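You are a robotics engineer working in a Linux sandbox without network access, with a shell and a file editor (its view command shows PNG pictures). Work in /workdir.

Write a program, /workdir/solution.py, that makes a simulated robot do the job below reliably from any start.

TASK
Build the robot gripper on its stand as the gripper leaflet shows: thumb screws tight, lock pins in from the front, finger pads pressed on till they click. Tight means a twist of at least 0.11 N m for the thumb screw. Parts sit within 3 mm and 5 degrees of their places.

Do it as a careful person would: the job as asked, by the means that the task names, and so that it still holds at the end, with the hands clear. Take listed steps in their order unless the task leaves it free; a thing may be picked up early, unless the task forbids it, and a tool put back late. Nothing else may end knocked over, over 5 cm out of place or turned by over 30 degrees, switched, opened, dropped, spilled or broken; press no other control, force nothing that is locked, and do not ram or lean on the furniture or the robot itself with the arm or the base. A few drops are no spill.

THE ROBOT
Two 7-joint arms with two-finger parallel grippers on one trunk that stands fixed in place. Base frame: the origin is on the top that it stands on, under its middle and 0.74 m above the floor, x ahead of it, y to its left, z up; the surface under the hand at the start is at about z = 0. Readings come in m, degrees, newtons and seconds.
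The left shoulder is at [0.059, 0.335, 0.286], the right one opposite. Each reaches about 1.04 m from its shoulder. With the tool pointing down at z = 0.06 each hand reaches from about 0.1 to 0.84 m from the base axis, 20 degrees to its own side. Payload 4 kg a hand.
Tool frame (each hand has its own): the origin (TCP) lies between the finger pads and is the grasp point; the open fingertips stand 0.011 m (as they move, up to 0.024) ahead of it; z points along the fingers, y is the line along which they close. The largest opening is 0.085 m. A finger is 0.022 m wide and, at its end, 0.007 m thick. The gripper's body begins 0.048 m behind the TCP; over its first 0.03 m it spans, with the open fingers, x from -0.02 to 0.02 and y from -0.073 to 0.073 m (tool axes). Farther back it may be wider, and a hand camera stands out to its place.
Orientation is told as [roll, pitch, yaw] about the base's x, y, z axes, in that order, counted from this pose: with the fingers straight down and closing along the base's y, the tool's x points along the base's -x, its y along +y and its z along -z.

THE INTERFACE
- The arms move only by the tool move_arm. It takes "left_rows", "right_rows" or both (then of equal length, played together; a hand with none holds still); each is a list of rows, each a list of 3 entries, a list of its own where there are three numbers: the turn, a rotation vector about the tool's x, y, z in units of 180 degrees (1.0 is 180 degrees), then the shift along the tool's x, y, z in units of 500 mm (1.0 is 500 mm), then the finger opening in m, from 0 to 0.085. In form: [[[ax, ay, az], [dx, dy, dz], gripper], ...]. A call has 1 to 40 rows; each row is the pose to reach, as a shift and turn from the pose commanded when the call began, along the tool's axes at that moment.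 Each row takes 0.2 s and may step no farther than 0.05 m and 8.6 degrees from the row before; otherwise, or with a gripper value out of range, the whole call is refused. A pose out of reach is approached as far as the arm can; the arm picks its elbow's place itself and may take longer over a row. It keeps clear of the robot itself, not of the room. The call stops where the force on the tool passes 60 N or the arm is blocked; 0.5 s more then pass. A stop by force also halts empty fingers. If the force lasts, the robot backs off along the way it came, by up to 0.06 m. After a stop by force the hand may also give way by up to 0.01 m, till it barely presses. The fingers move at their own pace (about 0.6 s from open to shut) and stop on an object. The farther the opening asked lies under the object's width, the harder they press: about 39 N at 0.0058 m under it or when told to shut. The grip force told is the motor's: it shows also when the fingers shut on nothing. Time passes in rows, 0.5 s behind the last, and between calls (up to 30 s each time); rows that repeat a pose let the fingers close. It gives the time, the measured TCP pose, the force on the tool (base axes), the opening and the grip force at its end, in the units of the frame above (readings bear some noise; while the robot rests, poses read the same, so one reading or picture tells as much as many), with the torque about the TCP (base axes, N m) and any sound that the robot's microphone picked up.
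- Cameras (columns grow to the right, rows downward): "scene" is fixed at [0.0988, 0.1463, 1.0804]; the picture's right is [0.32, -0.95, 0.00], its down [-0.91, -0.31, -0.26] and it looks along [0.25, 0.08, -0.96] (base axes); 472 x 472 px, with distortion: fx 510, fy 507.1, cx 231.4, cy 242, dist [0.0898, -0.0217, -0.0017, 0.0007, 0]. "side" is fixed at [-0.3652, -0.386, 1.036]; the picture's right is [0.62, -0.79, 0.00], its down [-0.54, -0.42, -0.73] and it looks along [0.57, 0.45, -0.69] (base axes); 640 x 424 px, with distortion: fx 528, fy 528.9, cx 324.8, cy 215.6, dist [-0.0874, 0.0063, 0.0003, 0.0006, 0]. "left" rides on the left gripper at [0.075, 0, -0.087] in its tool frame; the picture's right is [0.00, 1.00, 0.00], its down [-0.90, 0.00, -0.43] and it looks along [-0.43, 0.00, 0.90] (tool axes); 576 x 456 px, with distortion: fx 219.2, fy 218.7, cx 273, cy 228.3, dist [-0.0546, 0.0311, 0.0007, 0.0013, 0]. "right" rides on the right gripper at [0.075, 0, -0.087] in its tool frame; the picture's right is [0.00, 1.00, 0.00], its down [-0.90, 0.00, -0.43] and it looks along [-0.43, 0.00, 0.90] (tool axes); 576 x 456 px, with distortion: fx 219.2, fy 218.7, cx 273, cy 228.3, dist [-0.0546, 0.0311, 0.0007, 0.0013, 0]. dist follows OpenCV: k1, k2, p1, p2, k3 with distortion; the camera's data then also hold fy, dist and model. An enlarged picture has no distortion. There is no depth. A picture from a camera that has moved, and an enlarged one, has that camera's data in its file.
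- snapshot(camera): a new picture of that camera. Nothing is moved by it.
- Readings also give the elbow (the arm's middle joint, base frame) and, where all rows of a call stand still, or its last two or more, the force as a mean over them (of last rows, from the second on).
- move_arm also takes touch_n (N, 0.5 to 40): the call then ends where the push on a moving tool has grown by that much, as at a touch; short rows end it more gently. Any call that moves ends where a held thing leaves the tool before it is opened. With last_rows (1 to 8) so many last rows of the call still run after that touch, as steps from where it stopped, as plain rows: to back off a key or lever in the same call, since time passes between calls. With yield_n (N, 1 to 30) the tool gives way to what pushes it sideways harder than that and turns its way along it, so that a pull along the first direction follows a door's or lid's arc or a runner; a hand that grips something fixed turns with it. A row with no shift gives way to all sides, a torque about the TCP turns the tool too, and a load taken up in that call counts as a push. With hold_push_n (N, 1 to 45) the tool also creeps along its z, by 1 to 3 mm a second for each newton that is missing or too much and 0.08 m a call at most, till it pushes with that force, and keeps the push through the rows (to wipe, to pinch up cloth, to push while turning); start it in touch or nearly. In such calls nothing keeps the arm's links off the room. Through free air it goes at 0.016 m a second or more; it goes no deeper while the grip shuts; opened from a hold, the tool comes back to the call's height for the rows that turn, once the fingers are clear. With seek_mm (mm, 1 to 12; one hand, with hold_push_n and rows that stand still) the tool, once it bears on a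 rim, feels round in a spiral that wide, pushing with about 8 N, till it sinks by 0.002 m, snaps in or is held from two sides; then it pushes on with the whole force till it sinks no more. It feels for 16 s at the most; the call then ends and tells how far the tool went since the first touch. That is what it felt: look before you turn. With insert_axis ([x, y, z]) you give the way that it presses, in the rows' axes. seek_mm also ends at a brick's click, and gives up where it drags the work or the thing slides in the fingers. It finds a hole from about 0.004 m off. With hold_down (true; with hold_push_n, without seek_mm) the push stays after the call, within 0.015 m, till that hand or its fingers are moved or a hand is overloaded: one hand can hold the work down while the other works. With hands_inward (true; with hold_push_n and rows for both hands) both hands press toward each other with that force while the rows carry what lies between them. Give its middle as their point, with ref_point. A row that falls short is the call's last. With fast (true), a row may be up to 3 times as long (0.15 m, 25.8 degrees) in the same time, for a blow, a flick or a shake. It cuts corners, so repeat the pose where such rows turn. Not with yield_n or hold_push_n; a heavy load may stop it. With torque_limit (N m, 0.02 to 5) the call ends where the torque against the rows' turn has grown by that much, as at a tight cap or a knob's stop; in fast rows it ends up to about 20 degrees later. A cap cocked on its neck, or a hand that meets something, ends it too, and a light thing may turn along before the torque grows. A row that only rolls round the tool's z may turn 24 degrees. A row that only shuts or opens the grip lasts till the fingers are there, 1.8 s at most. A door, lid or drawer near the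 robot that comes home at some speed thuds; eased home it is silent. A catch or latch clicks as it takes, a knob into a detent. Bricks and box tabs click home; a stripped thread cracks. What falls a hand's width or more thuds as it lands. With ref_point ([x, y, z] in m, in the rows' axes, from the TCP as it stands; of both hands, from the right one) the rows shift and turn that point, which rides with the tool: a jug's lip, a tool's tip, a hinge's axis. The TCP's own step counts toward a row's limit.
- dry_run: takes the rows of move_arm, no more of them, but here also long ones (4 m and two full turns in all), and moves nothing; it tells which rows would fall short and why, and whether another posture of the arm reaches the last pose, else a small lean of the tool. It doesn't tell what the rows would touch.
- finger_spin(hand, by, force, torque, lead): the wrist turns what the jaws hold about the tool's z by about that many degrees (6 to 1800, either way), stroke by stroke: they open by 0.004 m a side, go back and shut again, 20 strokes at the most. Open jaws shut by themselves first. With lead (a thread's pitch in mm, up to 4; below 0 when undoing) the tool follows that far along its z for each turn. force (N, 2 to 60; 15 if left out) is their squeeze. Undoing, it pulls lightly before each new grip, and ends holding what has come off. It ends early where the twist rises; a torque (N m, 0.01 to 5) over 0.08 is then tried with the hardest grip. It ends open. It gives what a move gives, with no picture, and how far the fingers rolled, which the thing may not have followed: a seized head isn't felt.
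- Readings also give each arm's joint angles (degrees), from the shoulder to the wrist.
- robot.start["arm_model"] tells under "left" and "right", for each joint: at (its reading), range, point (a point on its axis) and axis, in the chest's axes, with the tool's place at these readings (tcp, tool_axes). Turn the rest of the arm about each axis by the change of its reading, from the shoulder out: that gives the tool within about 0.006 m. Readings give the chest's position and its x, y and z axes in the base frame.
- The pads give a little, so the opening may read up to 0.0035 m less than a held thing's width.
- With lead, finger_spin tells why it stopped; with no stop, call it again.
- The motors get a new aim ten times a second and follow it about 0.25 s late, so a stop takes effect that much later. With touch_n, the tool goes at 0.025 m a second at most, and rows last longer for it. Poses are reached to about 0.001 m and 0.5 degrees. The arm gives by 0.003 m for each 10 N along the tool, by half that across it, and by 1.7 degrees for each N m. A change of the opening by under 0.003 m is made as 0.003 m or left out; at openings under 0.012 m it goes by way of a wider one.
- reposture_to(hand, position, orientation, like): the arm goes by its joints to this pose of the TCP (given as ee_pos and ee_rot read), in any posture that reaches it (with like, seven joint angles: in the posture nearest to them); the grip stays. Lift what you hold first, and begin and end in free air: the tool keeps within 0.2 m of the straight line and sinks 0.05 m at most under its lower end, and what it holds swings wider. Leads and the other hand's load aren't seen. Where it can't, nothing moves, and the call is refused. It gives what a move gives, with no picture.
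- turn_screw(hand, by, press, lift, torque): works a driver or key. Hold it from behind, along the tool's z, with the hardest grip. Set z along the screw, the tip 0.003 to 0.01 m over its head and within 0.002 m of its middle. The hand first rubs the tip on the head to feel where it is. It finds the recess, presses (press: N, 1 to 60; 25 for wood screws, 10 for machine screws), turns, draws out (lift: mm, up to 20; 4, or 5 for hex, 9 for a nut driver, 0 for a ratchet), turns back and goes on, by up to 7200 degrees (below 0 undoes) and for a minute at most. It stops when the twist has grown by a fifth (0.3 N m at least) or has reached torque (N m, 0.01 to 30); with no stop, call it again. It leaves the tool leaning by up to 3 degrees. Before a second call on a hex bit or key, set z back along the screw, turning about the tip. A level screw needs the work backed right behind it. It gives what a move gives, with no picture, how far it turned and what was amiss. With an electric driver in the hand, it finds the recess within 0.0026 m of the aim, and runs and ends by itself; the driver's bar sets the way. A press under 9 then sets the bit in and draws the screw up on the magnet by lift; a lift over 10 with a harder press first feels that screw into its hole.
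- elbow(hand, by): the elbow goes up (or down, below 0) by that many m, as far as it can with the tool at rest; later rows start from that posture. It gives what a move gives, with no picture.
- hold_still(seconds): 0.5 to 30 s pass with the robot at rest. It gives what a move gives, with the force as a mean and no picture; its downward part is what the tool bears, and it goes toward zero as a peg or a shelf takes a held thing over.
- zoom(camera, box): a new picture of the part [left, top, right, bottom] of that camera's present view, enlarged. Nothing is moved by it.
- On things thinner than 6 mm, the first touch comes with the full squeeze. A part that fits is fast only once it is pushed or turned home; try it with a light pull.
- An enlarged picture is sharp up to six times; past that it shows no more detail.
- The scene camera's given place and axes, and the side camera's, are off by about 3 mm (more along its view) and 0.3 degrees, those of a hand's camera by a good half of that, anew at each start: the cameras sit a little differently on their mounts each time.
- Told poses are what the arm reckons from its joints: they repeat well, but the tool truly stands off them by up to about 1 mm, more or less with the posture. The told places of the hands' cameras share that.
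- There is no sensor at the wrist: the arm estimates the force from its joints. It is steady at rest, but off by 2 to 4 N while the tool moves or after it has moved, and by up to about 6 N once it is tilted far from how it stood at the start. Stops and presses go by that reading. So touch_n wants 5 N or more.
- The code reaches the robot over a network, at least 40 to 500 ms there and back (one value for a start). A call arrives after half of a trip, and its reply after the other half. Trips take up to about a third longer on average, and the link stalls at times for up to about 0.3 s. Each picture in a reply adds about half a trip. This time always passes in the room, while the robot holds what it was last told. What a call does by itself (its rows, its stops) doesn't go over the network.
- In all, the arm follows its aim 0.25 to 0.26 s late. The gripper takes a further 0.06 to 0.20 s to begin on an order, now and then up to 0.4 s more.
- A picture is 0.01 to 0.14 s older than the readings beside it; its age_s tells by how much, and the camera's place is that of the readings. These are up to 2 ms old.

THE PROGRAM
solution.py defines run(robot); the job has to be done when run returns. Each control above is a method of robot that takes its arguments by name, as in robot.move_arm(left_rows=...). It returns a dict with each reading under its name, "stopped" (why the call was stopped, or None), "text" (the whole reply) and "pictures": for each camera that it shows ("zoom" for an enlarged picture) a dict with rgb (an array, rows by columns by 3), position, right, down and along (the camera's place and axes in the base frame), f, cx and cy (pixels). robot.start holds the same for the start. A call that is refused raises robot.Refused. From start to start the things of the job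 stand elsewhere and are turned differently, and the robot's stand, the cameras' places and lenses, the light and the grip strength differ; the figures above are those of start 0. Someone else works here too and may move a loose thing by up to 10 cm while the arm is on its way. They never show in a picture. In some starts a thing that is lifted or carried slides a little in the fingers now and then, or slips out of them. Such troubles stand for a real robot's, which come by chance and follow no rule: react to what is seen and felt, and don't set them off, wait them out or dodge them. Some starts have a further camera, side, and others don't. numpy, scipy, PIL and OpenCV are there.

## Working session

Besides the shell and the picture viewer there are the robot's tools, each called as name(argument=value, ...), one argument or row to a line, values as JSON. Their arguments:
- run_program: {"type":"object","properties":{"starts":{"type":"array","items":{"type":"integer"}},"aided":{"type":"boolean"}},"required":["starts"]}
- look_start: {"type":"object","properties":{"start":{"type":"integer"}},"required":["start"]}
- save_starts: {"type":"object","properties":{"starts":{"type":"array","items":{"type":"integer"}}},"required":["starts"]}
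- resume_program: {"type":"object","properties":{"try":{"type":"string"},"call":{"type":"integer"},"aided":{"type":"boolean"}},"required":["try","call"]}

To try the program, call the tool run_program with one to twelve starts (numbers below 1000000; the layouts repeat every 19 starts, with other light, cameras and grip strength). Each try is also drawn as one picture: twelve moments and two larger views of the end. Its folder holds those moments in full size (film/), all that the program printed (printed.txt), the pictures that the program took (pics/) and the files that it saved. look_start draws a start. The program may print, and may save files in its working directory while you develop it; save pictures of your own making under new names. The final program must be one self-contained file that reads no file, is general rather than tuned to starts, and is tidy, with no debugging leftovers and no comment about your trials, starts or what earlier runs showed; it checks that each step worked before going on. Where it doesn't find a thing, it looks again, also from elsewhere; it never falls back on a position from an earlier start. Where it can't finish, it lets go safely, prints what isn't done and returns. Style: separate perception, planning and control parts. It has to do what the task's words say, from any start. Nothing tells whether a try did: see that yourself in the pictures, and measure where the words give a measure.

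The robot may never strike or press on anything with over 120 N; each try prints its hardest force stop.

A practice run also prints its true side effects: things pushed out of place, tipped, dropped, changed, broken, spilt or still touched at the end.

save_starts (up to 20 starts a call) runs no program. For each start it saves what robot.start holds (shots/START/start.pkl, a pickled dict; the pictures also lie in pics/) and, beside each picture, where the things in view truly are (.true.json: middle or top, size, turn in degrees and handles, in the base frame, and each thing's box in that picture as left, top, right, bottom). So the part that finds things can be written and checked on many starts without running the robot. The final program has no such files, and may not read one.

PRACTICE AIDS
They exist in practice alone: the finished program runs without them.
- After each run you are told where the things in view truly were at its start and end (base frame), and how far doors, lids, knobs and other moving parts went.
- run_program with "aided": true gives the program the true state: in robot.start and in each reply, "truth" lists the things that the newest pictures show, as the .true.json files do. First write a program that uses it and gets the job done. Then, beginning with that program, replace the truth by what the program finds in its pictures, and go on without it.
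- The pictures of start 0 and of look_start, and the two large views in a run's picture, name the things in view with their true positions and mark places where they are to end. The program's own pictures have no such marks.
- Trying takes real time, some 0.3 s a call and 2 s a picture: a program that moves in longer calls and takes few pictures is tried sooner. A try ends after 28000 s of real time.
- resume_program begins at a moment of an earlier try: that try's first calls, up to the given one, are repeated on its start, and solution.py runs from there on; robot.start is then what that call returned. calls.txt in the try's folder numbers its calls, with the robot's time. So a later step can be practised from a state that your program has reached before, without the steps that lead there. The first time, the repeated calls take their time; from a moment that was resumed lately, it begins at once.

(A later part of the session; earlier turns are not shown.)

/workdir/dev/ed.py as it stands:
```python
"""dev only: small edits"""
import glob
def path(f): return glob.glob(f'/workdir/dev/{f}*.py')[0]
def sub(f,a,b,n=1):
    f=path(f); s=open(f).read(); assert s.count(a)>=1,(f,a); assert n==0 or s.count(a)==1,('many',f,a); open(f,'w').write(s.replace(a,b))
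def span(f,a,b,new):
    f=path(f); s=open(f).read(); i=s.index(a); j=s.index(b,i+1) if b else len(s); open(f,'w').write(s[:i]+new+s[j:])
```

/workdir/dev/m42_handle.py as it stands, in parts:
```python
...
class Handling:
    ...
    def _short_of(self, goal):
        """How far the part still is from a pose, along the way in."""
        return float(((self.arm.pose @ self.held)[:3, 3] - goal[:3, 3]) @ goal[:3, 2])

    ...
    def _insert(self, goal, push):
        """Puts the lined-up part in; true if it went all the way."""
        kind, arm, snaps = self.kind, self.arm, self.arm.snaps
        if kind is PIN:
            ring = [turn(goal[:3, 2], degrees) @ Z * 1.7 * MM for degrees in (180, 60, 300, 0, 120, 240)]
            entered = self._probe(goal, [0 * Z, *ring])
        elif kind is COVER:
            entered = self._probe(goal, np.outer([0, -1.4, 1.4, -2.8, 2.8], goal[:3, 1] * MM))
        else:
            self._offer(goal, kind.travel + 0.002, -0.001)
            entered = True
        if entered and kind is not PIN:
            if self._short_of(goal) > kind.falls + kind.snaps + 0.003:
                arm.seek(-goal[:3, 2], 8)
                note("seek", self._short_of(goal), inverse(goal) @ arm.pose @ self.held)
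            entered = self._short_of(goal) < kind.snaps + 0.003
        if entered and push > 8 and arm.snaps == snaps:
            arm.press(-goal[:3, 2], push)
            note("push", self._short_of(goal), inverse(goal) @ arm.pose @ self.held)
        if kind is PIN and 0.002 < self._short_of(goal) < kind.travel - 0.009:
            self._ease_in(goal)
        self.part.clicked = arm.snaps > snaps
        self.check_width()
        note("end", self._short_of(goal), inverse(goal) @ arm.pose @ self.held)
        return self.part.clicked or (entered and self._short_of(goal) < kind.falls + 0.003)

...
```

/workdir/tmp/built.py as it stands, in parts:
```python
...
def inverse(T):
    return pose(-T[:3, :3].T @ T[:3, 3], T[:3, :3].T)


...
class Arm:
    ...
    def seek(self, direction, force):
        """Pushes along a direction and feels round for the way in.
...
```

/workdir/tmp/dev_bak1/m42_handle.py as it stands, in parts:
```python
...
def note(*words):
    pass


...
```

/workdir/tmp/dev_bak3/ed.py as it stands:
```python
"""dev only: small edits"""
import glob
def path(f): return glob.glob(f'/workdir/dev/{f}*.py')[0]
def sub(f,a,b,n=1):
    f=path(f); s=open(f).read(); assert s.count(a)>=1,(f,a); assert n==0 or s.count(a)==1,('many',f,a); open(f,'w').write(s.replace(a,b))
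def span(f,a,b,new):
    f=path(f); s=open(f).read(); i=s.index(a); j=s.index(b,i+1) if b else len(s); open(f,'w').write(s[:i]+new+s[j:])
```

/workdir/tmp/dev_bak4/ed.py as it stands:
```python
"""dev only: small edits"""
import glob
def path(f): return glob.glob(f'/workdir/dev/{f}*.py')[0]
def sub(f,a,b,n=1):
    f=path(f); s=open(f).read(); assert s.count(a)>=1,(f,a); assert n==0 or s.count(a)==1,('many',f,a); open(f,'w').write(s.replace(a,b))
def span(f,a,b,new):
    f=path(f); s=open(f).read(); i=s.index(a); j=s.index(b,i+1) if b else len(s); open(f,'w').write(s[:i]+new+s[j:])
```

run_program(
  starts=[58,60,65,63,66,69],
)

```text
start 58: the program ran to its end; ended at 1033 s after 774 calls; force stops 0; side effects: none; picture: runs/035_start58/film.png
truly, at the start (base frame, m): jaw rack middle [0.146, 0.577, 0.018], turned -97.0 degrees; gripper finger middle [0.36, 0.69, 0.042], turned -90.0 degrees; lock pin middle [0.236, 0.674, 0.026], turned -90.0 degrees; jaw sensor middle [0.292, 0.513, 0.033], turned -90.0 degrees; jaw rack middle [0.2, 0.332, 0.018], turned 111.0 degrees; gripper finger middle [0.288, 0.209, 0.042], turned -111.0 degrees; lock pin middle [0.156, 0.196, 0.026], turned -93.0 degrees; jaw sensor middle [0.202, 0.032, 0.033], turned -93.0 degrees; jaw pinion middle [0.493, 0.63, 0.012], turned 163.0 degrees; gripper cover middle [0.269, 0.079, 0.019], turned -93.0 degrees; wrist camera middle [0.18, 0.39, 0.01], turned 34.0 degrees; finger pad middle [0.226, 0.525, 0.019], turned -90.0 degrees; thumb screw middle [0.292, 0.565, 0.027], turned 90.0 degrees; finger pad middle [0.137, 0.048, 0.019], turned -93.0 degrees; thumb screw middle [0.205, 0.084, 0.027], turned 87.0 degrees; left parts board middle [0.288, 0.595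, 0.018], turned -90.0 degrees
truly, at the end (base frame, m): jaw rack middle [0.315, 0.351, 0.076], turned 90.0 degrees; gripper finger middle [0.36, 0.69, 0.042], turned -90.0 degrees; lock pin middle [0.236, 0.674, 0.026], turned -90.0 degrees; jaw sensor middle [0.292, 0.513, 0.033], turned -90.0 degrees; jaw rack middle [0.301, 0.37, 0.076], turned -90.0 degrees; gripper finger middle [0.288, 0.209, 0.042], turned -111.0 degrees; lock pin middle [0.156, 0.196, 0.026], turned -93.0 degrees; jaw sensor middle [0.202, 0.032, 0.033], turned -93.0 degrees; jaw pinion middle [0.308, 0.36, 0.07], turned 53.0 degrees; gripper cover middle [0.308, 0.36, 0.073], turned -90.0 degrees; wrist camera middle [0.18, 0.39, 0.01], turned 34.0 degrees; finger pad middle [0.226, 0.525, 0.019], turned -90.0 degrees; thumb screw middle [0.474, 0.601, 0.018], turned -135.0 degrees; finger pad middle [0.137, 0.048, 0.019], turned -93.0 degrees; thumb screw middle [0.205, 0.084, 0.027], turned 87.0 degrees
Looking again: the rack isn't where it was.
Trying again: the thumb screw doesn't go in.
Trying again: the thumb screw doesn't go in.
Trying again: the thumb screw doesn't go in.
Trying again: the thumb screw doesn't go in.
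Trying again: the thumb screw doesn't go in.
Trying again: the thumb screw doesn't go in.
Trying again: the thumb screw doesn't go in.
Trying again: the thumb screw doesn't go in.
Trying again: the thumb screw doesn't go in.
Giving up: the thumb screw couldn't be fitted.
Not done: thumb screw, thumb screw, finger, finger, lock pin, lock pin, finger pad, finger pad, sensor, sensor, wrist camera.
calls 774 cpu 137

start 60: the program ran to its end; ended at 1127 s after 775 calls; force stops 0; side effects: none; picture: runs/035_start60/film.png
truly, at the start (base frame, m): jaw rack middle [0.078, 0.204, 0.018], turned 153.0 degrees; gripper finger middle [0.44, 0.338, 0.042], turned -57.0 degrees; lock pin middle [0.308, 0.348, 0.026], turned -86.0 degrees; jaw sensor middle [0.374, 0.191, 0.033], turned -86.0 degrees; jaw rack middle [0.253, 0.075, 0.018], turned -151.0 degrees; gripper finger middle [0.425, -0.044, 0.042], turned -81.0 degrees; lock pin middle [0.305, -0.078, 0.026], turned -81.0 degrees; jaw sensor middle [0.386, -0.229, 0.033], turned -81.0 degrees; jaw pinion middle [0.569, 0.441, 0.012], turned -174.0 degrees; gripper cover middle [0.441, -0.169, 0.019], turned -81.0 degrees; wrist camera middle [0.472, 0.128, 0.01], turned -175.0 degrees; finger pad middle [0.308, 0.198, 0.019], turned -86.0 degrees; thumb screw middle [0.371, 0.242, 0.027], turned 94.0 degrees; finger pad middle [0.319, -0.227, 0.019], turned -81.0 degrees; thumb screw middle [0.378, -0.177, 0.027], turned 99.0 degrees; left parts board middle [0.365, 0.272, 0.018], turned -86.0 degrees
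truly, at the end (base frame, m): jaw rack middle [0.365, 0.053, 0.076], turned 90.0 degrees; gripper finger middle [0.44, 0.338, 0.042], turned -57.0 degrees; lock pin middle [0.308, 0.348, 0.026], turned -86.0 degrees; jaw sensor middle [0.374, 0.191, 0.033], turned -86.0 degrees; jaw rack middle [0.351, 0.068, 0.076], turned -90.0 degrees; gripper finger middle [0.425, -0.044, 0.042], turned -81.0 degrees; lock pin middle [0.305, -0.078, 0.026], turned -81.0 degrees; jaw sensor middle [0.386, -0.229, 0.033], turned -81.0 degrees; jaw pinion middle [0.358, 0.06, 0.07], turned 91.0 degrees; gripper cover middle [0.358, 0.06, 0.073], turned -90.0 degrees; wrist camera middle [0.472, 0.128, 0.01], turned -175.0 degrees; finger pad middle [0.308, 0.198, 0.019], turned -86.0 degrees; thumb screw middle [0.223, 0.056, 0.018], turned -45.0 degrees; finger pad middle [0.319, -0.227, 0.019], turned -81.0 degrees; thumb screw middle [0.378, -0.177, 0.027], turned 99.0 degrees
Trying again: the thumb screw doesn't go in.
Trying again: the thumb screw doesn't go in.
Trying again: the thumb screw doesn't go in.
Trying again: the thumb screw doesn't go in.
Trying again: the thumb screw doesn't go in.
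Trying again: the thumb screw doesn't go in.
Trying again: the thumb screw doesn't go in.
Trying again: the thumb screw doesn't go in.
Trying again: the thumb screw doesn't go in.
Giving up: the thumb screw couldn't be fitted.
Not done: thumb screw, thumb screw, finger, finger, lock pin, lock pin, finger pad, finger pad, sensor, sensor, wrist camera.
calls 775 cpu 145

start 65: the program ran to its end; ended at 971 s after 656 calls; force stops 0; side effects: none; picture: runs/035_start65/film.png
truly, at the start (base frame, m): jaw rack middle [0.139, 0.2, 0.018], turned 163.0 degrees; gripper finger middle [0.399, 0.391, 0.042], turned -31.0 degrees; lock pin middle [0.294, 0.363, 0.026], turned -88.0 degrees; jaw sensor middle [0.357, 0.204, 0.033], turned -88.0 degrees; jaw rack middle [0.165, -0.213, 0.018], turned -138.0 degrees; gripper finger middle [0.448, -0.114, 0.042], turned -99.0 degrees; lock pin middle [0.324, -0.109, 0.026], turned -99.0 degrees; jaw sensor middle [0.353, -0.277, 0.033], turned -99.0 degrees; jaw pinion middle [0.195, 0.276, 0.012], turned -104.0 degrees; gripper cover middle [0.424, -0.238, 0.019], turned -99.0 degrees; wrist camera middle [0.264, -0.332, 0.01], turned 107.0 degrees; finger pad middle [0.29, 0.214, 0.019], turned -88.0 degrees; thumb screw middle [0.293, 0.255, 0.026], turned -14.0 degrees; finger pad middle [0.289, -0.255, 0.019], turned -99.0 degrees; thumb screw middle [0.361, -0.226, 0.027], turned 81.0 degrees; gripper leaflet middle [0.632, 0.164, 0.133], turned -91.0 degrees
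truly, at the end (base frame, m): jaw rack middle [0.351, 0.067, 0.076], turned -90.0 degrees; gripper finger middle [0.399, 0.391, 0.042], turned -31.0 degrees; lock pin middle [0.294, 0.363, 0.026], turned -88.0 degrees; jaw sensor middle [0.357, 0.204, 0.033], turned -88.0 degrees; jaw rack middle [0.365, 0.053, 0.076], turned 90.0 degrees; gripper finger middle [0.448, -0.114, 0.042], turned -99.0 degrees; lock pin middle [0.324, -0.109, 0.026], turned -99.0 degrees; jaw sensor middle [0.353, -0.277, 0.033], turned -99.0 degrees; jaw pinion middle [0.358, 0.06, 0.07], turned 6.0 degrees; gripper cover middle [0.358, 0.06, 0.073], turned -90.0 degrees; wrist camera middle [0.264, -0.332, 0.01], turned 107.0 degrees; finger pad middle [0.29, 0.214, 0.019], turned -88.0 degrees; thumb screw middle [0.223, 0.021, 0.018], turned -105.0 degrees; finger pad middle [0.289, -0.255, 0.019], turned -99.0 degrees; thumb screw middle [0.361, -0.226, 0.027], turned 81.0 degrees
Trying again: the left arm was stopped on its way (stopped (left hand): the held thing left the tool).
Looking again: the thumb screw has slipped out of the fingers.
Looking again: the thumb screw didn't stay where it was laid.
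Trying again: the thumb screw doesn't go in.
Trying again: the thumb screw doesn't go in.
Trying again: the thumb screw doesn't go in.
Trying again: the thumb screw doesn't go in.
Trying again: the thumb screw doesn't go in.
Trying again: the thumb screw doesn't go in.
Giving up: the thumb screw couldn't be fitted.
Not done: thumb screw, thumb screw, finger, finger, lock pin, lock pin, finger pad, finger pad, sensor, sensor, wrist camera.
calls 656 cpu 169

start 63: the program ran to its end; ended at 1218 s after 641 calls; force stops 0; side effects: none; picture: runs/035_start63/film.png
truly, at the start (base frame, m): jaw rack middle [0.569, 0.288, 0.018], turned 39.0 degrees; gripper finger middle [0.383, 0.297, 0.042], turned -62.0 degrees; lock pin middle [0.248, 0.281, 0.026], turned -78.0 degrees; jaw sensor middle [0.336, 0.135, 0.033], turned -78.0 degrees; jaw rack middle [0.183, -0.099, 0.018], turned 166.0 degrees; gripper finger middle [0.341, -0.189, 0.042], turned -97.0 degrees; lock pin middle [0.217, -0.189, 0.026], turned -97.0 degrees; jaw sensor middle [0.252, -0.356, 0.033], turned -97.0 degrees; jaw pinion middle [0.275, 0.031, 0.012], turned -60.0 degrees; gripper cover middle [0.322, -0.314, 0.019], turned -97.0 degrees; wrist camera middle [0.148, -0.246, 0.016], turned -139.0 degrees; finger pad middle [0.275, 0.119, 0.019], turned 113.0 degrees; thumb screw middle [0.325, 0.186, 0.027], turned 102.0 degrees; finger pad middle [0.211, -0.32, 0.019], turned 155.0 degrees; thumb screw middle [0.259, -0.304, 0.027], turned 83.0 degrees; left parts board middle [0.315, 0.214, 0.018], turned -78.0 degrees
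truly, at the end (base frame, m): jaw rack middle [0.365, -0.047, 0.076], turned 89.0 degrees; gripper finger middle [0.383, 0.297, 0.042], turned -62.0 degrees; lock pin middle [0.248, 0.281, 0.026], turned -78.0 degrees; jaw sensor middle [0.336, 0.135, 0.033], turned -78.0 degrees; jaw rack middle [0.351, -0.033, 0.076], turned -90.0 degrees; gripper finger middle [0.341, -0.189, 0.042], turned -97.0 degrees; lock pin middle [0.217, -0.189, 0.026], turned -97.0 degrees; jaw sensor middle [0.252, -0.356, 0.033], turned -97.0 degrees; jaw pinion middle [0.358, -0.04, 0.07], turned 6.0 degrees; gripper cover middle [0.358, -0.04, 0.073], turned -90.0 degrees; wrist camera middle [0.148, -0.246, 0.016], turned -139.0 degrees; finger pad middle [0.275, 0.119, 0.019], turned 113.0 degrees; thumb screw middle [0.358, 0.024, 0.087], turned 17.0 degrees; finger pad middle [0.211, -0.32, 0.019], turned 155.0 degrees; thumb screw middle [0.259, -0.304, 0.027], turned 83.0 degrees
Trying again: the thumb screw doesn't go in.
Trying again: the thumb screw doesn't go in.
Trying again: the thumb screw doesn't go in.
Trying again: the thumb screw doesn't go in.
Looking again: the thumb screw isn't where it was.
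Trying again: the thumb screw doesn't go in.
Trying again: the right hand was stopped on its way out (stopped in row 3 (right hand): the held thing left the tool).
Looking again: the thumb screw has slipped out of the fingers.
Giving up: the thumb screw couldn't be fitted.
Not done: thumb screw, thumb screw, finger, finger, lock pin, lock pin, finger pad, finger pad, sensor, sensor, wrist camera.
calls 641 cpu 145

start 66: the program ran to its end; ended at 1850 s after 1034 calls; force stops 1, the hardest at 73 N; side effects: none; picture: runs/035_start66/film.png
truly, at the start (base frame, m): jaw rack middle [0.422, 0.002, 0.018], turned -122.0 degrees; gripper finger middle [0.293, 0.185, 0.042], turned -95.0 degrees; lock pin middle [0.168, 0.18, 0.026], turned -95.0 degrees; jaw sensor middle [0.21, 0.015, 0.033], turned -95.0 degrees; jaw rack middle [0.211, -0.138, 0.018], turned -74.0 degrees; gripper finger middle [0.349, -0.277, 0.042], turned 155.0 degrees; lock pin middle [0.209, -0.302, 0.026], turned -86.0 degrees; jaw sensor middle [0.275, -0.459, 0.033], turned -86.0 degrees; jaw pinion middle [0.163, -0.01, 0.02], turned -11.0 degrees; gripper cover middle [0.336, -0.405, 0.019], turned -86.0 degrees; wrist camera middle [0.508, -0.17, 0.01], turned 95.0 degrees; finger pad middle [0.149, 0.045, 0.019], turned 6.0 degrees; thumb screw middle [0.214, 0.067, 0.027], turned 85.0 degrees; finger pad middle [0.209, -0.452, 0.019], turned -86.0 degrees; thumb screw middle [0.272, -0.407, 0.027], turned 94.0 degrees; right parts board middle [0.266, -0.378, 0.018], turned -86.0 degrees
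truly, at the end (base frame, m): jaw rack middle [0.352, -0.133, 0.076], turned -90.0 degrees; gripper finger middle [0.293, 0.185, 0.042], turned -95.0 degrees; lock pin middle [0.168, 0.18, 0.026], turned -95.0 degrees; jaw sensor middle [0.21, 0.015, 0.033], turned -95.0 degrees; jaw rack middle [0.365, -0.148, 0.076], turned 90.0 degrees; gripper finger middle [0.349, -0.277, 0.042], turned 155.0 degrees; lock pin middle [0.208, -0.302, 0.026], turned -86.0 degrees; jaw sensor middle [0.275, -0.459, 0.033], turned -86.0 degrees; jaw pinion middle [0.358, -0.14, 0.07], turned -118.0 degrees; gripper cover middle [0.358, -0.14, 0.073], turned 90.0 degrees; wrist camera middle [0.508, -0.17, 0.01], turned 95.0 degrees; finger pad middle [0.149, 0.045, 0.019], turned 6.0 degrees; thumb screw middle [0.358, -0.076, 0.081], turned 159.0 degrees; finger pad middle [0.208, -0.452, 0.019], turned -86.0 degrees; thumb screw middle [0.43, 0.014, 0.018], turned 106.0 degrees
Trying again: the thumb screw doesn't go in.
Trying again: the thumb screw doesn't go in.
Looking again: the thumb screw isn't where it was.
Looking again: the thumb screw didn't stay where it was laid.
Trying again: the thumb screw doesn't go in.
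Trying again: the right hand was stopped on its way out (stopped in row 2 (right hand): the force on the tool passed its limit at 73 N (the readings are from after the stop)).
Looking again: the thumb screw has slipped out of the fingers.
Trying again: the thumb screw doesn't go in.
Trying again: the thumb screw doesn't go in.
Trying again: the thumb screw doesn't go in.
Trying again: the thumb screw doesn't go in.
Trying again: the thumb screw doesn't go in.
Trying again: the thumb screw doesn't go in.
Trying again: the thumb screw doesn't go in.
Trying again: the thumb screw doesn't go in.
Trying again: the thumb screw doesn't go in.
Giving up: the thumb screw couldn't be fitted.
Not done: thumb screw, finger, finger, lock pin, lock pin, finger pad, finger pad, sensor, sensor, wrist camera.
calls 1034 cpu 181

start 69: the program ran to its end; ended at 1033 s after 786 calls; force stops 0; side effects: none; picture: runs/035_start69/film.png
truly, at the start (base frame, m): jaw rack middle [0.284, 0.43, 0.023], turned 95.0 degrees; gripper finger middle [0.379, 0.615, 0.042], turned -118.0 degrees; lock pin middle [0.262, 0.66, 0.026], turned -118.0 degrees; jaw sensor middle [0.235, 0.492, 0.033], turned -118.0 degrees; jaw rack middle [0.394, -0.084, 0.018], turned 129.0 degrees; gripper finger middle [0.367, 0.191, 0.042], turned -16.0 degrees; lock pin middle [0.259, 0.196, 0.026], turned -101.0 degrees; jaw sensor middle [0.283, 0.027, 0.033], turned -101.0 degrees; jaw pinion middle [0.199, 0.289, 0.012], turned -6.0 degrees; gripper cover middle [0.356, 0.064, 0.019], turned -101.0 degrees; wrist camera middle [0.479, 0.061, 0.01], turned -55.0 degrees; finger pad middle [0.163, 0.53, 0.019], turned -30.0 degrees; thumb screw middle [0.26, 0.538, 0.027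], turned 62.0 degrees; finger pad middle [0.221, 0.052, 0.019], turned -101.0 degrees; thumb screw middle [0.293, 0.078, 0.027], turned 79.0 degrees; right parts board middle [0.295, 0.108, 0.018], turned -101.0 degrees
truly, at the end (base frame, m): jaw rack middle [0.351, 0.319, 0.076], turned -91.0 degrees; gripper finger middle [0.378, 0.615, 0.042], turned -118.0 degrees; lock pin middle [0.262, 0.66, 0.026], turned -118.0 degrees; jaw sensor middle [0.235, 0.492, 0.033], turned -118.0 degrees; jaw rack middle [0.365, 0.301, 0.076], turned 91.0 degrees; gripper finger middle [0.367, 0.191, 0.042], turned -16.0 degrees; lock pin middle [0.259, 0.196, 0.026], turned -101.0 degrees; jaw sensor middle [0.283, 0.027, 0.033], turned -101.0 degrees; jaw pinion middle [0.358, 0.31, 0.07], turned -3.0 degrees; gripper cover middle [0.358, 0.31, 0.073], turned -90.0 degrees; wrist camera middle [0.479, 0.061, 0.01], turned -55.0 degrees; finger pad middle [0.163, 0.529, 0.019], turned -30.0 degrees; thumb screw middle [0.43, 0.464, 0.018], turned -164.0 degrees; finger pad middle [0.221, 0.052, 0.019], turned -101.0 degrees; thumb screw middle [0.293, 0.078, 0.027], turned 79.0 degrees
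Trying again: the left hand was stopped on its way out (stopped in row 4 (left hand): the held thing left the tool).
Looking again: the rack has slipped out of the fingers.
Trying again: the thumb screw doesn't go in.
Trying again: the thumb screw doesn't go in.
Trying again: the thumb screw doesn't go in.
Trying again: the thumb screw doesn't go in.
Trying again: the thumb screw doesn't go in.
Trying again: the thumb screw doesn't go in.
Trying again: the thumb screw doesn't go in.
Trying again: the thumb screw doesn't go in.
Trying again: the thumb screw doesn't go in.
Giving up: the thumb screw couldn't be fitted.
Not done: thumb screw, thumb screw, finger, finger, lock pin, lock pin, finger pad, finger pad, sensor, sensor, wrist camera.
calls 786 cpu 151
```

```bash
cd /workdir; W=170 dev/lg 035_start60 "==== thumb screw 0" | head -50
```

```text
==== thumb screw 0 (state_227) cpu 108
== plan thumb screw right w=19.9 tilt 0>0 to=seat grip <0.00 0.00 42.35 | 127.3 127.3 0.0> 0.9s
#249 move r n10 d14.0 g0 touch=6 > 357.7 125.5 110.9 | -0.1 0.0 105.3 F 0.2 0.4 2.1 w20.2  STOP row 7 touch
  * touch 0.00572 <-0.12 0.26 5.72 | 0.0 0.0 0.2>
  * end 0.00572 <-0.12 0.26 5.72 | 0.0 0.0 0.2>
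#260 move r n10 d14.0 g0 touch=6 > 357.7 125.6 111.2 | -0.2 -0.2 104.8 F -0.6 0.7 1.9 w20.2  STOP row 10 touch
  * touch 0.005038 <-0.11 -0.89 5.04 | 0.2 0.1 -0.2>
  * end 0.005038 <-0.11 -0.89 5.04 | 0.2 0.1 -0.2>
#271 move r n10 d14.0 g0 touch=6 > 357.6 125.4 111.4 | -0.2 -0.2 105.3 F 0.9 -0.5 1.5 w20.2  STOP row 10 touch
  * touch 0.005706 <-0.06 -1.04 5.71 | -0.0 0.2 0.3>
  * end 0.005706 <-0.06 -1.04 5.71 | -0.0 0.2 0.3>
!! Trying again: the thumb screw doesn't go in.
#281 move r n7 d8.0 g0 touch=5 > 222.2 56.9 41.8 | -0.2 -0.1 120.0 F 0.1 -0.1 2.2 w20.2  STOP row 7 touch
== plan thumb screw right w=19.9 tilt 0>0 to=seat grip <0.00 0.00 42.35 | 127.3 -127.3 0.0> 0.8s
#309 move r n10 d14.0 g0 touch=6 > 358.2 123.6 111.2 | -0.3 -0.4 -75.2 F -2.2 -0.1 2.9 w20.2  STOP row 7 touch
  * touch 0.005438 <0.34 -0.04 5.44 | -0.0 -0.1 -0.2>
  * end 0.005438 <0.34 -0.04 5.44 | -0.0 -0.1 -0.2>
#320 move r n10 d14.0 g0 touch=6 > 358.3 123.2 111.4 | 0.1 -0.1 -75.2 F -1.4 -0.2 3.5 w20.2  STOP row 7 touch
  * touch 0.005255 <-0.03 0.65 5.26 | -0.2 0.2 -0.2>
  * end 0.005255 <-0.03 0.65 5.26 | -0.2 0.2 -0.2>
#331 move r n10 d14.0 g0 touch=6 > 358.3 123.6 111.7 | -0.1 -0.3 -74.7 F 0.2 0.5 1.6 w20.2  STOP row 9 touch
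  * touch 0.005687 <-0.90 0.53 5.69 | -0.0 -0.0 0.3>
  * end 0.005687 <-0.90 0.53 5.69 | -0.0 -0.0 0.3>
!! Trying again: the thumb screw doesn't go in.
#341 move r n7 d8.0 g0 touch=5 > 222.7 56.0 42.2 | -0.1 -0.4 -60.2 F 0.7 -1.1 0.6 w20.2  STOP row 7 touch
== plan thumb screw right w=19.9 tilt 0>0 to=seat grip <0.00 0.00 42.35 | 127.3 127.3 0.0> 0.8s
#369 move r n10 d14.0 g0 touch=6 > 357.9 123.2 111.8 | 0.0 0.0 -104.7 F -0.5 -0.9 2.9 w20.2  STOP row 7 touch
  * touch 0.005476 <0.18 0.31 5.48 | 0.1 0.1 0.1>
  * end 0.005476 <0.18 0.31 5.48 | 0.1 0.1 0.1>
#380 move r n10 d14.0 g0 touch=6 > 358.4 123.7 116.4 | 0.0 0.0 -104.7 F -1.3 0.7 0.9 w20.2  STOP row 6 touch
  * touch 0.009778 <0.31 0.08 9.78 | 0.1 -0.0 0.3>
#381 move r n5 d0.0 g0 hold_=8 seek_=2 > 358.1 123.3 111.9 | 0.1 -0.2 -105.6 F -3.1 -2.5 8.1 w20.2  the right: [0.0, 0.0001, -0.0001]
#382 move r n6 d6.0 g0 touch=3 > 358.1 123.3 111.9 | 0.1 -0.2 -105.0 F -2.0 0.1 1.3 w20.2  STOP row 3 touch
  * seek 0.005277 <0.20 -0.53 5.28 | -0.1 -0.1 -0.0>
  * end 0.005277 <0.20 -0.53 5.28 | -0.1 -0.1 -0.0>
#393 move r n10 d14.0 g0 touch=6 > 357.8 123.3 112.0 | 0.1 -0.3 -105.1 F 0.4 -1.0 1.9 w19.4  STOP row 7 touch
  * touch 0.005248 <-0.17 -0.05 5.25 | -0.3 -0.1 -0.0>
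  * end 0.005248 <-0.17 -0.05 5.25 | -0.3 -0.1 -0.0>
!! Trying again: the thumb screw doesn't go in.
== plan thumb screw right w=19.9 tilt 0>0 to=seat grip <0.00 0.00 42.35 | 127.3 127.3 0.0> 0.8s
#431 move r n10 d14.0 g0 touch=6 > 358.0 123.6 112.0 | 0.2 -0.3 -90.0 F -1.4 -0.7 3.0 w19.4  STOP row 7 touch
  * touch 0.005615 <-0.27 0.08 5.62 | 0.0 -0.2 -0.2>
  * end 0.005615 <-0.27 0.08 5.62 | 0.0 -0.2 -0.2>
#442 move r n10 d14.0 g0 touch=6 > 358.2 123.9 116.3 | -0.2 0.0 -90.0 F -0.7 -1.8 0.0 w19.4  STOP row 6 touch
  * touch 0.009266 <0.12 0.15 9.27 | 0.1 0.2 0.1>
#443 move r n5 d0.0 g0 hold_=8 seek_=2 > 357.9 123.7 111.6 | 0.5 -0.1 -91.0 F -0.9 -1.8 10.0 w19.4  the right: [-0.0002, 0.0001, -0.0004]
#444 move r n7 d6.0 g0 touch=3 > 357.9 123.7 111.7 | 0.5 0.0 -90.6 F 1.1 1.8 1.7 w19.4  STOP row 3 touch
  * seek 0.004667 <0.35 -0.06 4.67 | 0.1 -0.5 -0.5>
  * end 0.004667 <0.35 -0.06 4.67 | 0.1 -0.5 -0.5>
  * like 0.5852
```

```bash
cd /workdir; W=170 dev/lg 034_start59 "==== thumb screw 0" "==== finger 0" | head -50; W=200 dev/lg 035_start66 "==== thumb screw 0" | grep -n -B14 -A3 "73 N" | head -60
```

```text
==== thumb screw 0 (state_200) cpu 89
== plan thumb screw right w=19.9 tilt 7>7 to=seat grip <0.00 -2.07 45.62 | -123.7 123.7 7.6> 0.7s
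#222 move r n10 d14.0 g0 touch=6 > 358.3 126.0 115.5 | 0.2 -6.8 -120.0 F -0.9 1.0 1.3 w19.2  STOP row 8 touch
  * touch 0.006051 <0.03 0.24 6.05 | -0.2 -0.1 0.0>
  * end 0.006051 <0.03 0.24 6.05 | -0.2 -0.1 0.0>
  * misfit <-0.17 0.24 5.44 | -0.5 0.3 -0.0>
#244 fing r  by=720 lead=0.7 torqu=0.18 > 357.8 124.5 117.5 | 0.7 -0.4 119.3 F 0.5 2.1 1.1 w29.1  fingers rolled: 720.0 strokes: 5
#246 fing r  by=720 lead=0.7 torqu=0.18 > 357.7 125.0 118.8 | 0.7 -0.9 119.8 F 0.0 -1.0 0.7 w29.1  fingers rolled: 720.0 strokes: 5
#248 fing r  by=720 lead=0.7 torqu=0.18 > 357.8 124.6 119.0 | 0.5 -1.6 151.9 F -0.6 1.2 0.3 w29.1  fingers rolled: 556.0 strokes: 5 stopped: the twist at the wrist rose t
  * misfit <0.12 0.13 0.31 | -0.2 -0.1 0.0>
  * closed 0.0007724
==== thumb screw 1 (state_257) cpu 95
== plan thumb screw left w=19.9 tilt 1>0 to=seat grip <0.00 0.00 42.35 | 127.3 127.3 0.0> 0.5s
#279 move l n10 d14.0 g0 touch=6 > 357.5 -3.6 112.4 | 0.0 -0.1 -75.1 F 0.5 1.3 2.1 w20.1  STOP row 9 touch
  * touch 0.006119 <-0.32 -0.07 6.12 | -0.3 -0.1 -0.1>
  * end 0.006119 <-0.32 -0.07 6.12 | -0.3 -0.1 -0.1>
  * misfit <-0.16 -0.11 5.67 | 0.3 0.1 0.0>
#301 fing r  by=720 lead=0.7 torqu=0.18 > 357.9 -3.6 116.1 | 0.5 0.2 30.2 F -0.2 2.6 -0.4 w29.1  fingers rolled: 720.0 strokes: 5
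#303 fing r  by=720 lead=0.7 torqu=0.18 > 357.6 -3.9 117.0 | 0.9 -0.1 30.0 F 1.1 1.8 1.0 w29.1  fingers rolled: 720.0 strokes: 5
#305 fing r  by=720 lead=0.7 torqu=0.18 > 357.6 -3.7 117.1 | -0.6 -0.8 -177.6 F 1.2 1.1 0.2 w29.1  fingers rolled: 560.0 strokes: 6 stopped: the twist at the wrist rose t
  * misfit <-0.03 0.06 0.46 | 0.5 -0.0 -0.0>
  * closed 0.0007712
45-#403 move r n10 d14.0 g0 touch=6 > 349.6 -60.4 104.7 | 0.2 59.7 120.1 F 0.5 2.2 2.7 w19.7  STOP row 7 touch
46-  * touch 0.005239 <-0.21 0.24 5.24 | 0.3 -0.1 -0.1>
47-  * end 0.005239 <-0.21 0.24 5.24 | 0.3 -0.1 -0.1>
48-#414 move r n10 d14.0 g0 touch=6 > 349.2 -60.6 105.1 | 0.3 59.4 120.2 F 0.0 1.5 2.7 w19.7  STOP row 9 touch
49-  * touch 0.006006 <0.55 -0.06 6.01 | -0.1 -0.0 -0.1>
50-  * end 0.006006 <0.55 -0.06 6.01 | -0.1 -0.0 -0.1>
51-  * like 0.7917
52-!! Trying again: the thumb screw doesn't go in.
53-  * like 0.7094
54-  * like 0.7716
55-== plan thumb screw right w=19.9 tilt 0>0 to=seat grip <0.00 0.00 42.35 | 127.3 -127.3 0.0> 0.7s
56-#453 move r n10 d14.0 g0 touch=6 > 358.3 -76.3 112.3 | -0.1 -0.1 -75.1 F 0.4 -0.7 1.2 w19.2  STOP row 8 touch
57-  * touch 0.006574 <-0.21 -0.44 6.57 | -0.1 -0.0 -0.1>
58-  * end 0.006574 <-0.21 -0.44 6.57 | -0.1 -0.0 -0.1>
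59:#455 move r n3 d97.3 g0  > 360.2 -74.1 128.0 | 0.0 -0.2 -74.9 F 1.1 -0.5 2.3 w0.0  stops so far: 1, the hardest at 73 N STOP row 2 the force on the tool passed its limit at 73 N (the readings are from
60:!! Trying again: the right hand was stopped on its way out (stopped in row 2 (right hand): the force on the tool passed its limit at 73 N (the readings are from after the stop); the commanded pose is 
61-!! Looking again: the thumb screw has slipped out of the fingers.
62:#457 move r n6 d92.0 g0  > 358.7 -76.1 156.1 | -0.6 -0.4 -75.0 F 0.9 -1.7 0.8 w0.0  stops so far: 1, the hardest at 73 N STOP row 3 the held thing left the tool
63-  * misfit <-0.21 0.09 5.60 | -0.4 0.2 -0.0>
64:#479 fing l  by=720 lead=0.7 torqu=0.18 > 358.1 -76.1 115.7 | 0.4 -0.3 -0.1 F -0.8 0.4 0.2 w29.7  stops so far: 1, the hardest at 73 N fingers rolled: 720.0 strokes: 5
65:#481 fing l  by=720 lead=0.7 torqu=0.18 > 357.7 -76.2 115.9 | 0.3 -0.9 0.2 F 0.3 0.8 -0.2 w29.7  stops so far: 1, the hardest at 73 N fingers rolled: 720.0 strokes: 5
66:#483 fing l  by=720 lead=0.7 torqu=0.18 > 357.8 -76.3 115.8 | 0.2 -1.3 22.9 F 1.3 1.1 -0.3 w30.5  stops so far: 1, the hardest at 73 N fingers rolled: 556.0 strokes: 5 stopped: the twist at the wrist 
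67-  * misfit <0.01 -0.04 0.74 | -0.0 -0.1 0.0>
68-  * closed 0.0002848
69-==== thumb screw 1 (state_490) cpu 145
70-== plan thumb screw right w=19.9 tilt 7>7 to=seat grip <0.00 -1.65 42.15 | -123.7 123.7 7.6> 1.5s
71-  * like 0.2168
72-  . held <0.99 0.00 0.58 | -0.0 -0.1 0.0> True
73:#514 move r n10 d14.0 g0 touch=6 > 358.0 -202.6 113.0 | 0.0 -6.6 -75.2 F 0.8 -0.9 0.3 w19.2  stops so far: 1, the hardest at 73 N STOP row 8 touch
74-  * touch 0.006956 <0.04 -0.92 6.96 | 0.0 -0.2 -0.3>
75-  * end 0.006956 <0.04 -0.92 6.96 | 0.0 -0.2 -0.3>
76-  * like 0.2675
77:#525 move r n10 d14.0 g0 touch=6 > 358.0 -202.9 113.7 | 0.0 -6.4 -74.8 F 0.2 -0.1 1.2 w19.2  stops so far: 1, the hardest at 73 N STOP row 7 touch
78-  * touch 0.007258 <-0.08 -0.07 7.26 | -0.1 -0.1 0.2>
79-  * end 0.007258 <-0.08 -0.07 7.26 | -0.1 -0.1 0.2>
80:#536 move r n10 d14.0 g0 touch=6 > 358.1 -203.1 113.8 | 0.2 -6.3 -75.0 F 0.0 0.1 1.6 w19.2  stops so far: 1, the hardest at 73 N STOP row 7 touch
81-  * touch 0.007366 <-0.30 -0.74 7.37 | -0.3 0.1 0.0>
82-  * end 0.007366 <-0.30 -0.74 7.37 | -0.3 0.1 0.0>
83-  * like 0.2235
84-!! Trying again: the thumb screw doesn't go in.
85:#546 move r n7 d8.0 g0 touch=5 > 429.9 13.9 44.2 | -0.1 -6.5 -60.0 F 0.7 0.2 1.5 w19.2  stops so far: 1, the hardest at 73 N STOP row 7 touch
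86-== plan thumb screw right w=19.9 tilt 0>0 to=seat grip <0.00 0.00 42.35 | 127.3 -127.3 0.0> 0.7s
87:#574 move r n10 d14.0 g0 touch=6 > 358.3 -204.6 111.8 | -0.2 0.0 105.1 F 0.6 0.0 0.9 w19.2  stops so far: 1, the hardest at 73 N STOP row 8 touch
88-  * touch 0.006022 <-0.40 0.56 6.02 | 0.1 -0.1 0.2>
89-  * end 0.006022 <-0.40 0.56 6.02 | 0.1 -0.1 0.2>
90:#585 move r n10 d14.0 g0 touch=6 > 358.2 -204.4 112.4 | -0.1 0.0 105.0 F 0.9 -1.3 1.0 w19.2  stops so far: 1, the hardest at 73 N STOP row 8 touch
91-  * touch 0.006162 <-0.46 -0.07 6.16 | 0.2 -0.1 -0.1>
92-  * end 0.006162 <-0.46 -0.07 6.16 | 0.2 -0.1 -0.1>
93:#596 move r n10 d14.0 g0 touch=6 > 358.2 -204.6 112.5 | -0.1 0.1 105.1 F 0.8 -0.2 1.1 w19.2  stops so far: 1, the hardest at 73 N STOP row 7 touch
94-  * touch 0.006572 <-0.17 0.00 6.57 | -0.1 -0.1 0.1>
95-  * end 0.006572 <-0.17 0.00 6.57 | -0.1 -0.1 0.1>
96-  * like 0.7322
97-!! Trying again: the thumb screw doesn't go in.
98:#606 move r n7 d8.0 g0 touch=5 > 429.8 14.3 43.1 | -0.1 0.0 -60.2 F -1.1 -0.7 1.3 w19.2  stops so far: 1, the hardest at 73 N STOP row 7 touch
99-== plan thumb screw right w=19.9 tilt 0>0 to=seat grip <0.00 0.00 42.35 | 127.3 127.3 0.0> 0.5s
100:#634 move r n10 d14.0 g0 touch=6 > 358.1 -204.7 110.1 | -0.1 -0.1 75.0 F -0.6 0.0 1.7 w19.2  stops so far: 1, the hardest at 73 N STOP row 10 touch
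101-  * touch 0.003685 <0.51 0.21 3.69 | -0.2 0.1 0.0>
102-  * end 0.003685 <0.51 0.21 3.69 | -0.2 0.1 0.0>
103-  * like 0.1877
104-  . held <-1.26 0.02 -0.74 | -0.0 0.3 0.0> True
```

```bash
cd /workdir; python - <<'E'
import sys; sys.path.insert(0,'/workdir/dev')
from ed import *
sub('m42','''        if entered and kind is not PIN:
            if self._short_of(goal) > kind.falls + kind.snaps + 0.003:
                arm.seek(-goal[:3, 2], 8)
                note("seek", self._short_of(goal), inverse(goal) @ arm.pose @ self.held)
            entered = self._short_of(goal) < kind.snaps + 0.003
        if entered and push > 8 and arm.snaps == snaps:
''','''        nearly_home = kind.falls + kind.snaps + 0.003
        if entered and kind is not PIN and self._short_of(goal) > nearly_home:
            arm.seek(-goal[:3, 2], 8)
            note("seek", self._short_of(goal), inverse(goal) @ arm.pose @ self.held)
            entered = self._short_of(goal) < nearly_home
        if entered and push > 8 and arm.snaps == snaps:
''')
E
sed -n '/def _insert/,/def _views_from/p' dev/m42_handle.py; W=190 dev/lg 035_start65 "==== thumb screw 0" | head -50;  W=190 dev/lg 035_start69 "==== rack" "==== cover" | head -50
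```

```text
    def _insert(self, goal, push):
        """Puts the lined-up part in; true if it went all the way."""
        kind, arm, snaps = self.kind, self.arm, self.arm.snaps
        if kind is PIN:
            ring = [turn(goal[:3, 2], degrees) @ Z * 1.7 * MM for degrees in (180, 60, 300, 0, 120, 240)]
            entered = self._probe(goal, [0 * Z, *ring])
        elif kind is COVER:
            entered = self._probe(goal, np.outer([0, -1.4, 1.4, -2.8, 2.8], goal[:3, 1] * MM))
        else:
            self._offer(goal, kind.travel + 0.002, -0.001)
            entered = True
        nearly_home = kind.falls + kind.snaps + 0.003
        if entered and kind is not PIN and self._short_of(goal) > nearly_home:
            arm.seek(-goal[:3, 2], 8)
            note("seek", self._short_of(goal), inverse(goal) @ arm.pose @ self.held)
            entered = self._short_of(goal) < nearly_home
        if entered and push > 8 and arm.snaps == snaps:
            arm.press(-goal[:3, 2], push)
            note("push", self._short_of(goal), inverse(goal) @ arm.pose @ self.held)
        if kind is PIN and 0.002 < self._short_of(goal) < kind.travel - 0.009:
            self._ease_in(goal)
        self.part.clicked = arm.snaps > snaps
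        self.check_width()
        note("end", self._short_of(goal), inverse(goal) @ arm.pose @ self.held)
        return self.part.clicked or (entered and self._short_of(goal) < kind.falls + 0.003)

    def _views_from_beside(self, seat):
==== thumb screw 0 (state_209) cpu 123
== plan thumb screw left w=11.0 tilt 29>60 to=bench grip <0.00 -16.81 -0.61 | -23.5 -23.5 -87.8> 4.5s
#224 repo l   > 280.6 258.9 213.5 | -0.2 -26.4 -126.4 F -0.1 -1.7 -0.6 w0.0 q=[-9, 10, -2, 122, -20, 68, -36] heard: thud stopped (left hand): the held thing left the tool
!! Trying again: the left arm was stopped on its way (stopped (left hand): the held thing left the tool; the commanded pose is now the measured one).
!! Looking again: the thumb screw has slipped out of the fingers.
  * board 0.9123 <-0.85 0.27 -0.04 | 0.0 -0.0 0.1> (np.float64(0.0015814731498757781), np.float64(0.0966111538455284))
  * found thumb screw 0.8591 <271.67 248.92 44.88 | 10.0 -179.2 -0.5>
== plan thumb screw left w=11.0 tilt 30>60 to=bench grip <0.00 -16.81 -0.61 | -23.5 -23.5 -87.8> 2.9s
  . screw n=2 e=0.35 p=0.54 s=1.00 by <3.10 -0.59 2.01 | -0.6 -2.2 -0.0>
  . screw n=2 e=0.37 p=0.58 s=1.00 by <0.38 -0.02 0.37 | -0.1 -0.8 0.0>
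  . screw n=1 e=0.37 p=0.58 s=1.00 by <-0.03 0.38 -0.39 | 0.1 -0.1 0.0>
!! Looking again: the thumb screw didn't stay where it was laid.
  * found thumb screw 0.772 <169.77 -88.77 2.75 | -104.0 -17.8 -143.6>
== plan thumb screw left w=19.9 tilt 14>60 to=seat grip <0.00 -16.27 38.14 | -90.7 -90.7 -52.4> 2.9s
#299 reposture_to REFUSED it found no way there; nothing moved {'position': [0.366, 0.139, 0.22], 'orientation': [0.037, 60.004, 59.932], 'like': [-21.176, 39.309, -23.591, 105.178, -36.601,
#309 move l n10 d14.0 g0 touch=6 > 366.6 138.9 107.2 | -0.2 59.9 59.7 F -0.1 -2.5 -0.5 w19.6  STOP row 8 touch
  * touch 0.006299 <-0.36 0.15 6.30 | -0.0 -0.0 -0.1>
  * end 0.006299 <-0.36 0.15 6.30 | -0.0 -0.0 -0.1>
  * like 0.7941
  * like 0.7849
  * like 0.7484
#320 move l n10 d14.0 g0 touch=6 > 366.5 138.6 107.1 | -0.2 59.9 59.7 F -1.9 -3.3 -0.2 w19.3  STOP row 9 touch
  * touch 0.005174 <0.48 -0.63 5.17 | 0.3 0.1 -0.0>
  * end 0.005174 <0.48 -0.63 5.17 | 0.3 0.1 -0.0>
#331 move l n10 d14.0 g0 touch=6 > 366.4 138.6 107.3 | -0.1 59.7 59.8 F -0.8 -1.5 0.1 w19.3  STOP row 9 touch
  * touch 0.00522 <-0.25 0.01 5.22 | 0.1 -0.0 -0.1>
  * end 0.00522 <-0.25 0.01 5.22 | 0.1 -0.0 -0.1>
!! Trying again: the thumb screw doesn't go in.
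#337 reposture_to REFUSED it found no way there; nothing moved {'position': [0.211, 0.01, 0.22], 'orientation': [0.02, 59.742, -134.968], 'like': [94.094, 42.616, -0.01, 91.586, 34.711, 96.7
#344 move l n7 d8.0 g0 touch=5 > 211.3 10.5 38.1 | -0.2 59.9 -135.3 F 1.8 6.4 4.2 w19.3  STOP row 7 touch
== plan thumb screw left w=19.9 tilt 0>0 to=seat grip <0.00 0.00 42.35 | 127.3 127.3 0.0> 0.8s
#376 move l n10 d14.0 g0 touch=6 > 358.1 125.2 111.0 | 0.1 0.3 105.1 F 0.9 -0.3 2.1 w19.3  STOP row 8 touch
  * touch 0.006392 <0.32 0.23 6.39 | -0.1 -0.2 0.1>
  * end 0.006392 <0.32 0.23 6.39 | -0.1 -0.2 0.1>
#387 move l n10 d14.0 g0 touch=6 > 358.2 125.4 111.2 | 0.1 0.3 104.6 F -0.6 0.8 1.3 w19.3  STOP row 8 touch
  * touch 0.006079 <-0.26 -0.53 6.08 | 0.1 -0.1 -0.2>
  * end 0.006079 <-0.26 -0.53 6.08 | 0.1 -0.1 -0.2>
  * like 0.7862
#398 move l n10 d14.0 g0 touch=6 > 358.0 124.7 111.3 | -0.1 -0.1 105.1 F -0.4 1.2 2.1 w19.3  STOP row 9 touch
  * touch 0.005098 <-0.56 0.09 5.10 | 0.0 0.0 0.2>
  * end 0.005098 <-0.56 0.09 5.10 | 0.0 0.0 0.2>
  * like 0.689
!! Trying again: the thumb screw doesn't go in.
#408 move l n7 d8.0 g0 touch=5 > 222.1 22.6 41.8 | 0.0 0.0 120.0 F 2.0 -0.2 2.5 w19.3  STOP row 7 touch
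== plan thumb screw left w=19.9 tilt 0>0 to=seat grip <0.00 0.00 42.35 | 127.3 -127.3 0.0> 0.7s
#436 move l n10 d14.0 g0 touch=6 > 358.7 123.4 111.1 | 0.1 -0.1 -75.3 F 0.3 0.0 0.7 w19.3  STOP row 9 touch
  * touch 0.005731 <-0.46 0.21 5.73 | -0.2 0.2 -0.2>
  * end 0.005731 <-0.46 0.21 5.73 | -0.2 0.2 -0.2>
#447 move l n10 d14.0 g0 touch=6 > 358.5 123.7 111.4 | 0.0 -0.1 -75.3 F 0.3 -1.3 1.3 w19.3  STOP row 9 touch
  * touch 0.005467 <-0.10 0.94 5.47 | 0.0 0.0 -0.2>
==== rack 0 (state_94) cpu 87
== plan rack left w=15.9 tilt 37>30 to=seat grip <17.70 0.00 41.91 | -0.0 -150.0 -0.0> 2.2s
#110 reposture_to REFUSED it found no way there; nothing moved {'position': [0.26, 0.381, 0.154], 'orientation': [10.498, -17.129, 175.813], 'like': [-52.221, 21.232, -41.864, 124.469, 9.219
#120 move l n11 d15.0 g0 touch=6 > 357.1 329.5 112.1 | 0.0 29.9 -90.0 F -1.0 -2.4 -0.2 w16.0  STOP row 5 touch
  * touch 0.01164 <-0.07 -0.52 11.64 | -0.1 0.1 -0.0>
#121 move l n5 d0.0 g0 hold_=8 seek_=2 > 357.5 328.2 100.7 | 1.0 30.0 -89.5 F -1.9 -1.9 0.1 w16.0  the left: [0.0003, -0.0013, -0.0115] STOP row 5 sank/held
  * seek 0.0002703 <1.15 0.52 0.27 | 0.8 0.2 -0.0>
  * end 0.0002703 <1.15 0.52 0.27 | 0.8 0.2 -0.0>
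  * misfit <1.22 -0.01 0.36 | 0.3 -0.1 0.1>
  * closed -0.0006907
==== rack 1 (state_137) cpu 93
== plan rack left w=11.9 tilt 2>0 to=seat grip <0.00 0.00 42.01 | 127.3 -127.3 0.0> 0.3s
#151 move l n4 d158.1 g0  > 405.5 -109.5 190.5 | -0.1 0.2 -141.6 F 0.1 0.0 1.0 w0.0  STOP row 4 the held thing left the tool
!! Trying again: the left hand was stopped on its way out (stopped in row 4 (left hand): the held thing left the tool; the commanded pose is now the measured one).
!! Looking again: the rack has slipped out of the fingers.
  * found rack 0.7568 <357.42 -138.04 11.98 | -79.0 -58.9 92.1>
== plan rack left w=11.9 tilt 44>45 to=seat grip <0.00 -17.21 40.46 | -100.8 -100.8 -41.8> 0.3s
#186 move l n11 d15.0 g0 touch=6 > 375.1 274.3 99.5 | 0.2 44.9 0.3 F -1.3 1.9 3.2 w12.0  STOP row 11 touch
  * touch 0.001358 <0.14 0.48 1.36 | 0.2 0.1 0.2>
  * end 0.001358 <0.14 0.48 1.36 | 0.2 0.1 0.2>
  * misfit <0.28 0.12 -0.07 | -0.6 -0.1 0.2>
  * closed -0.0007953
```

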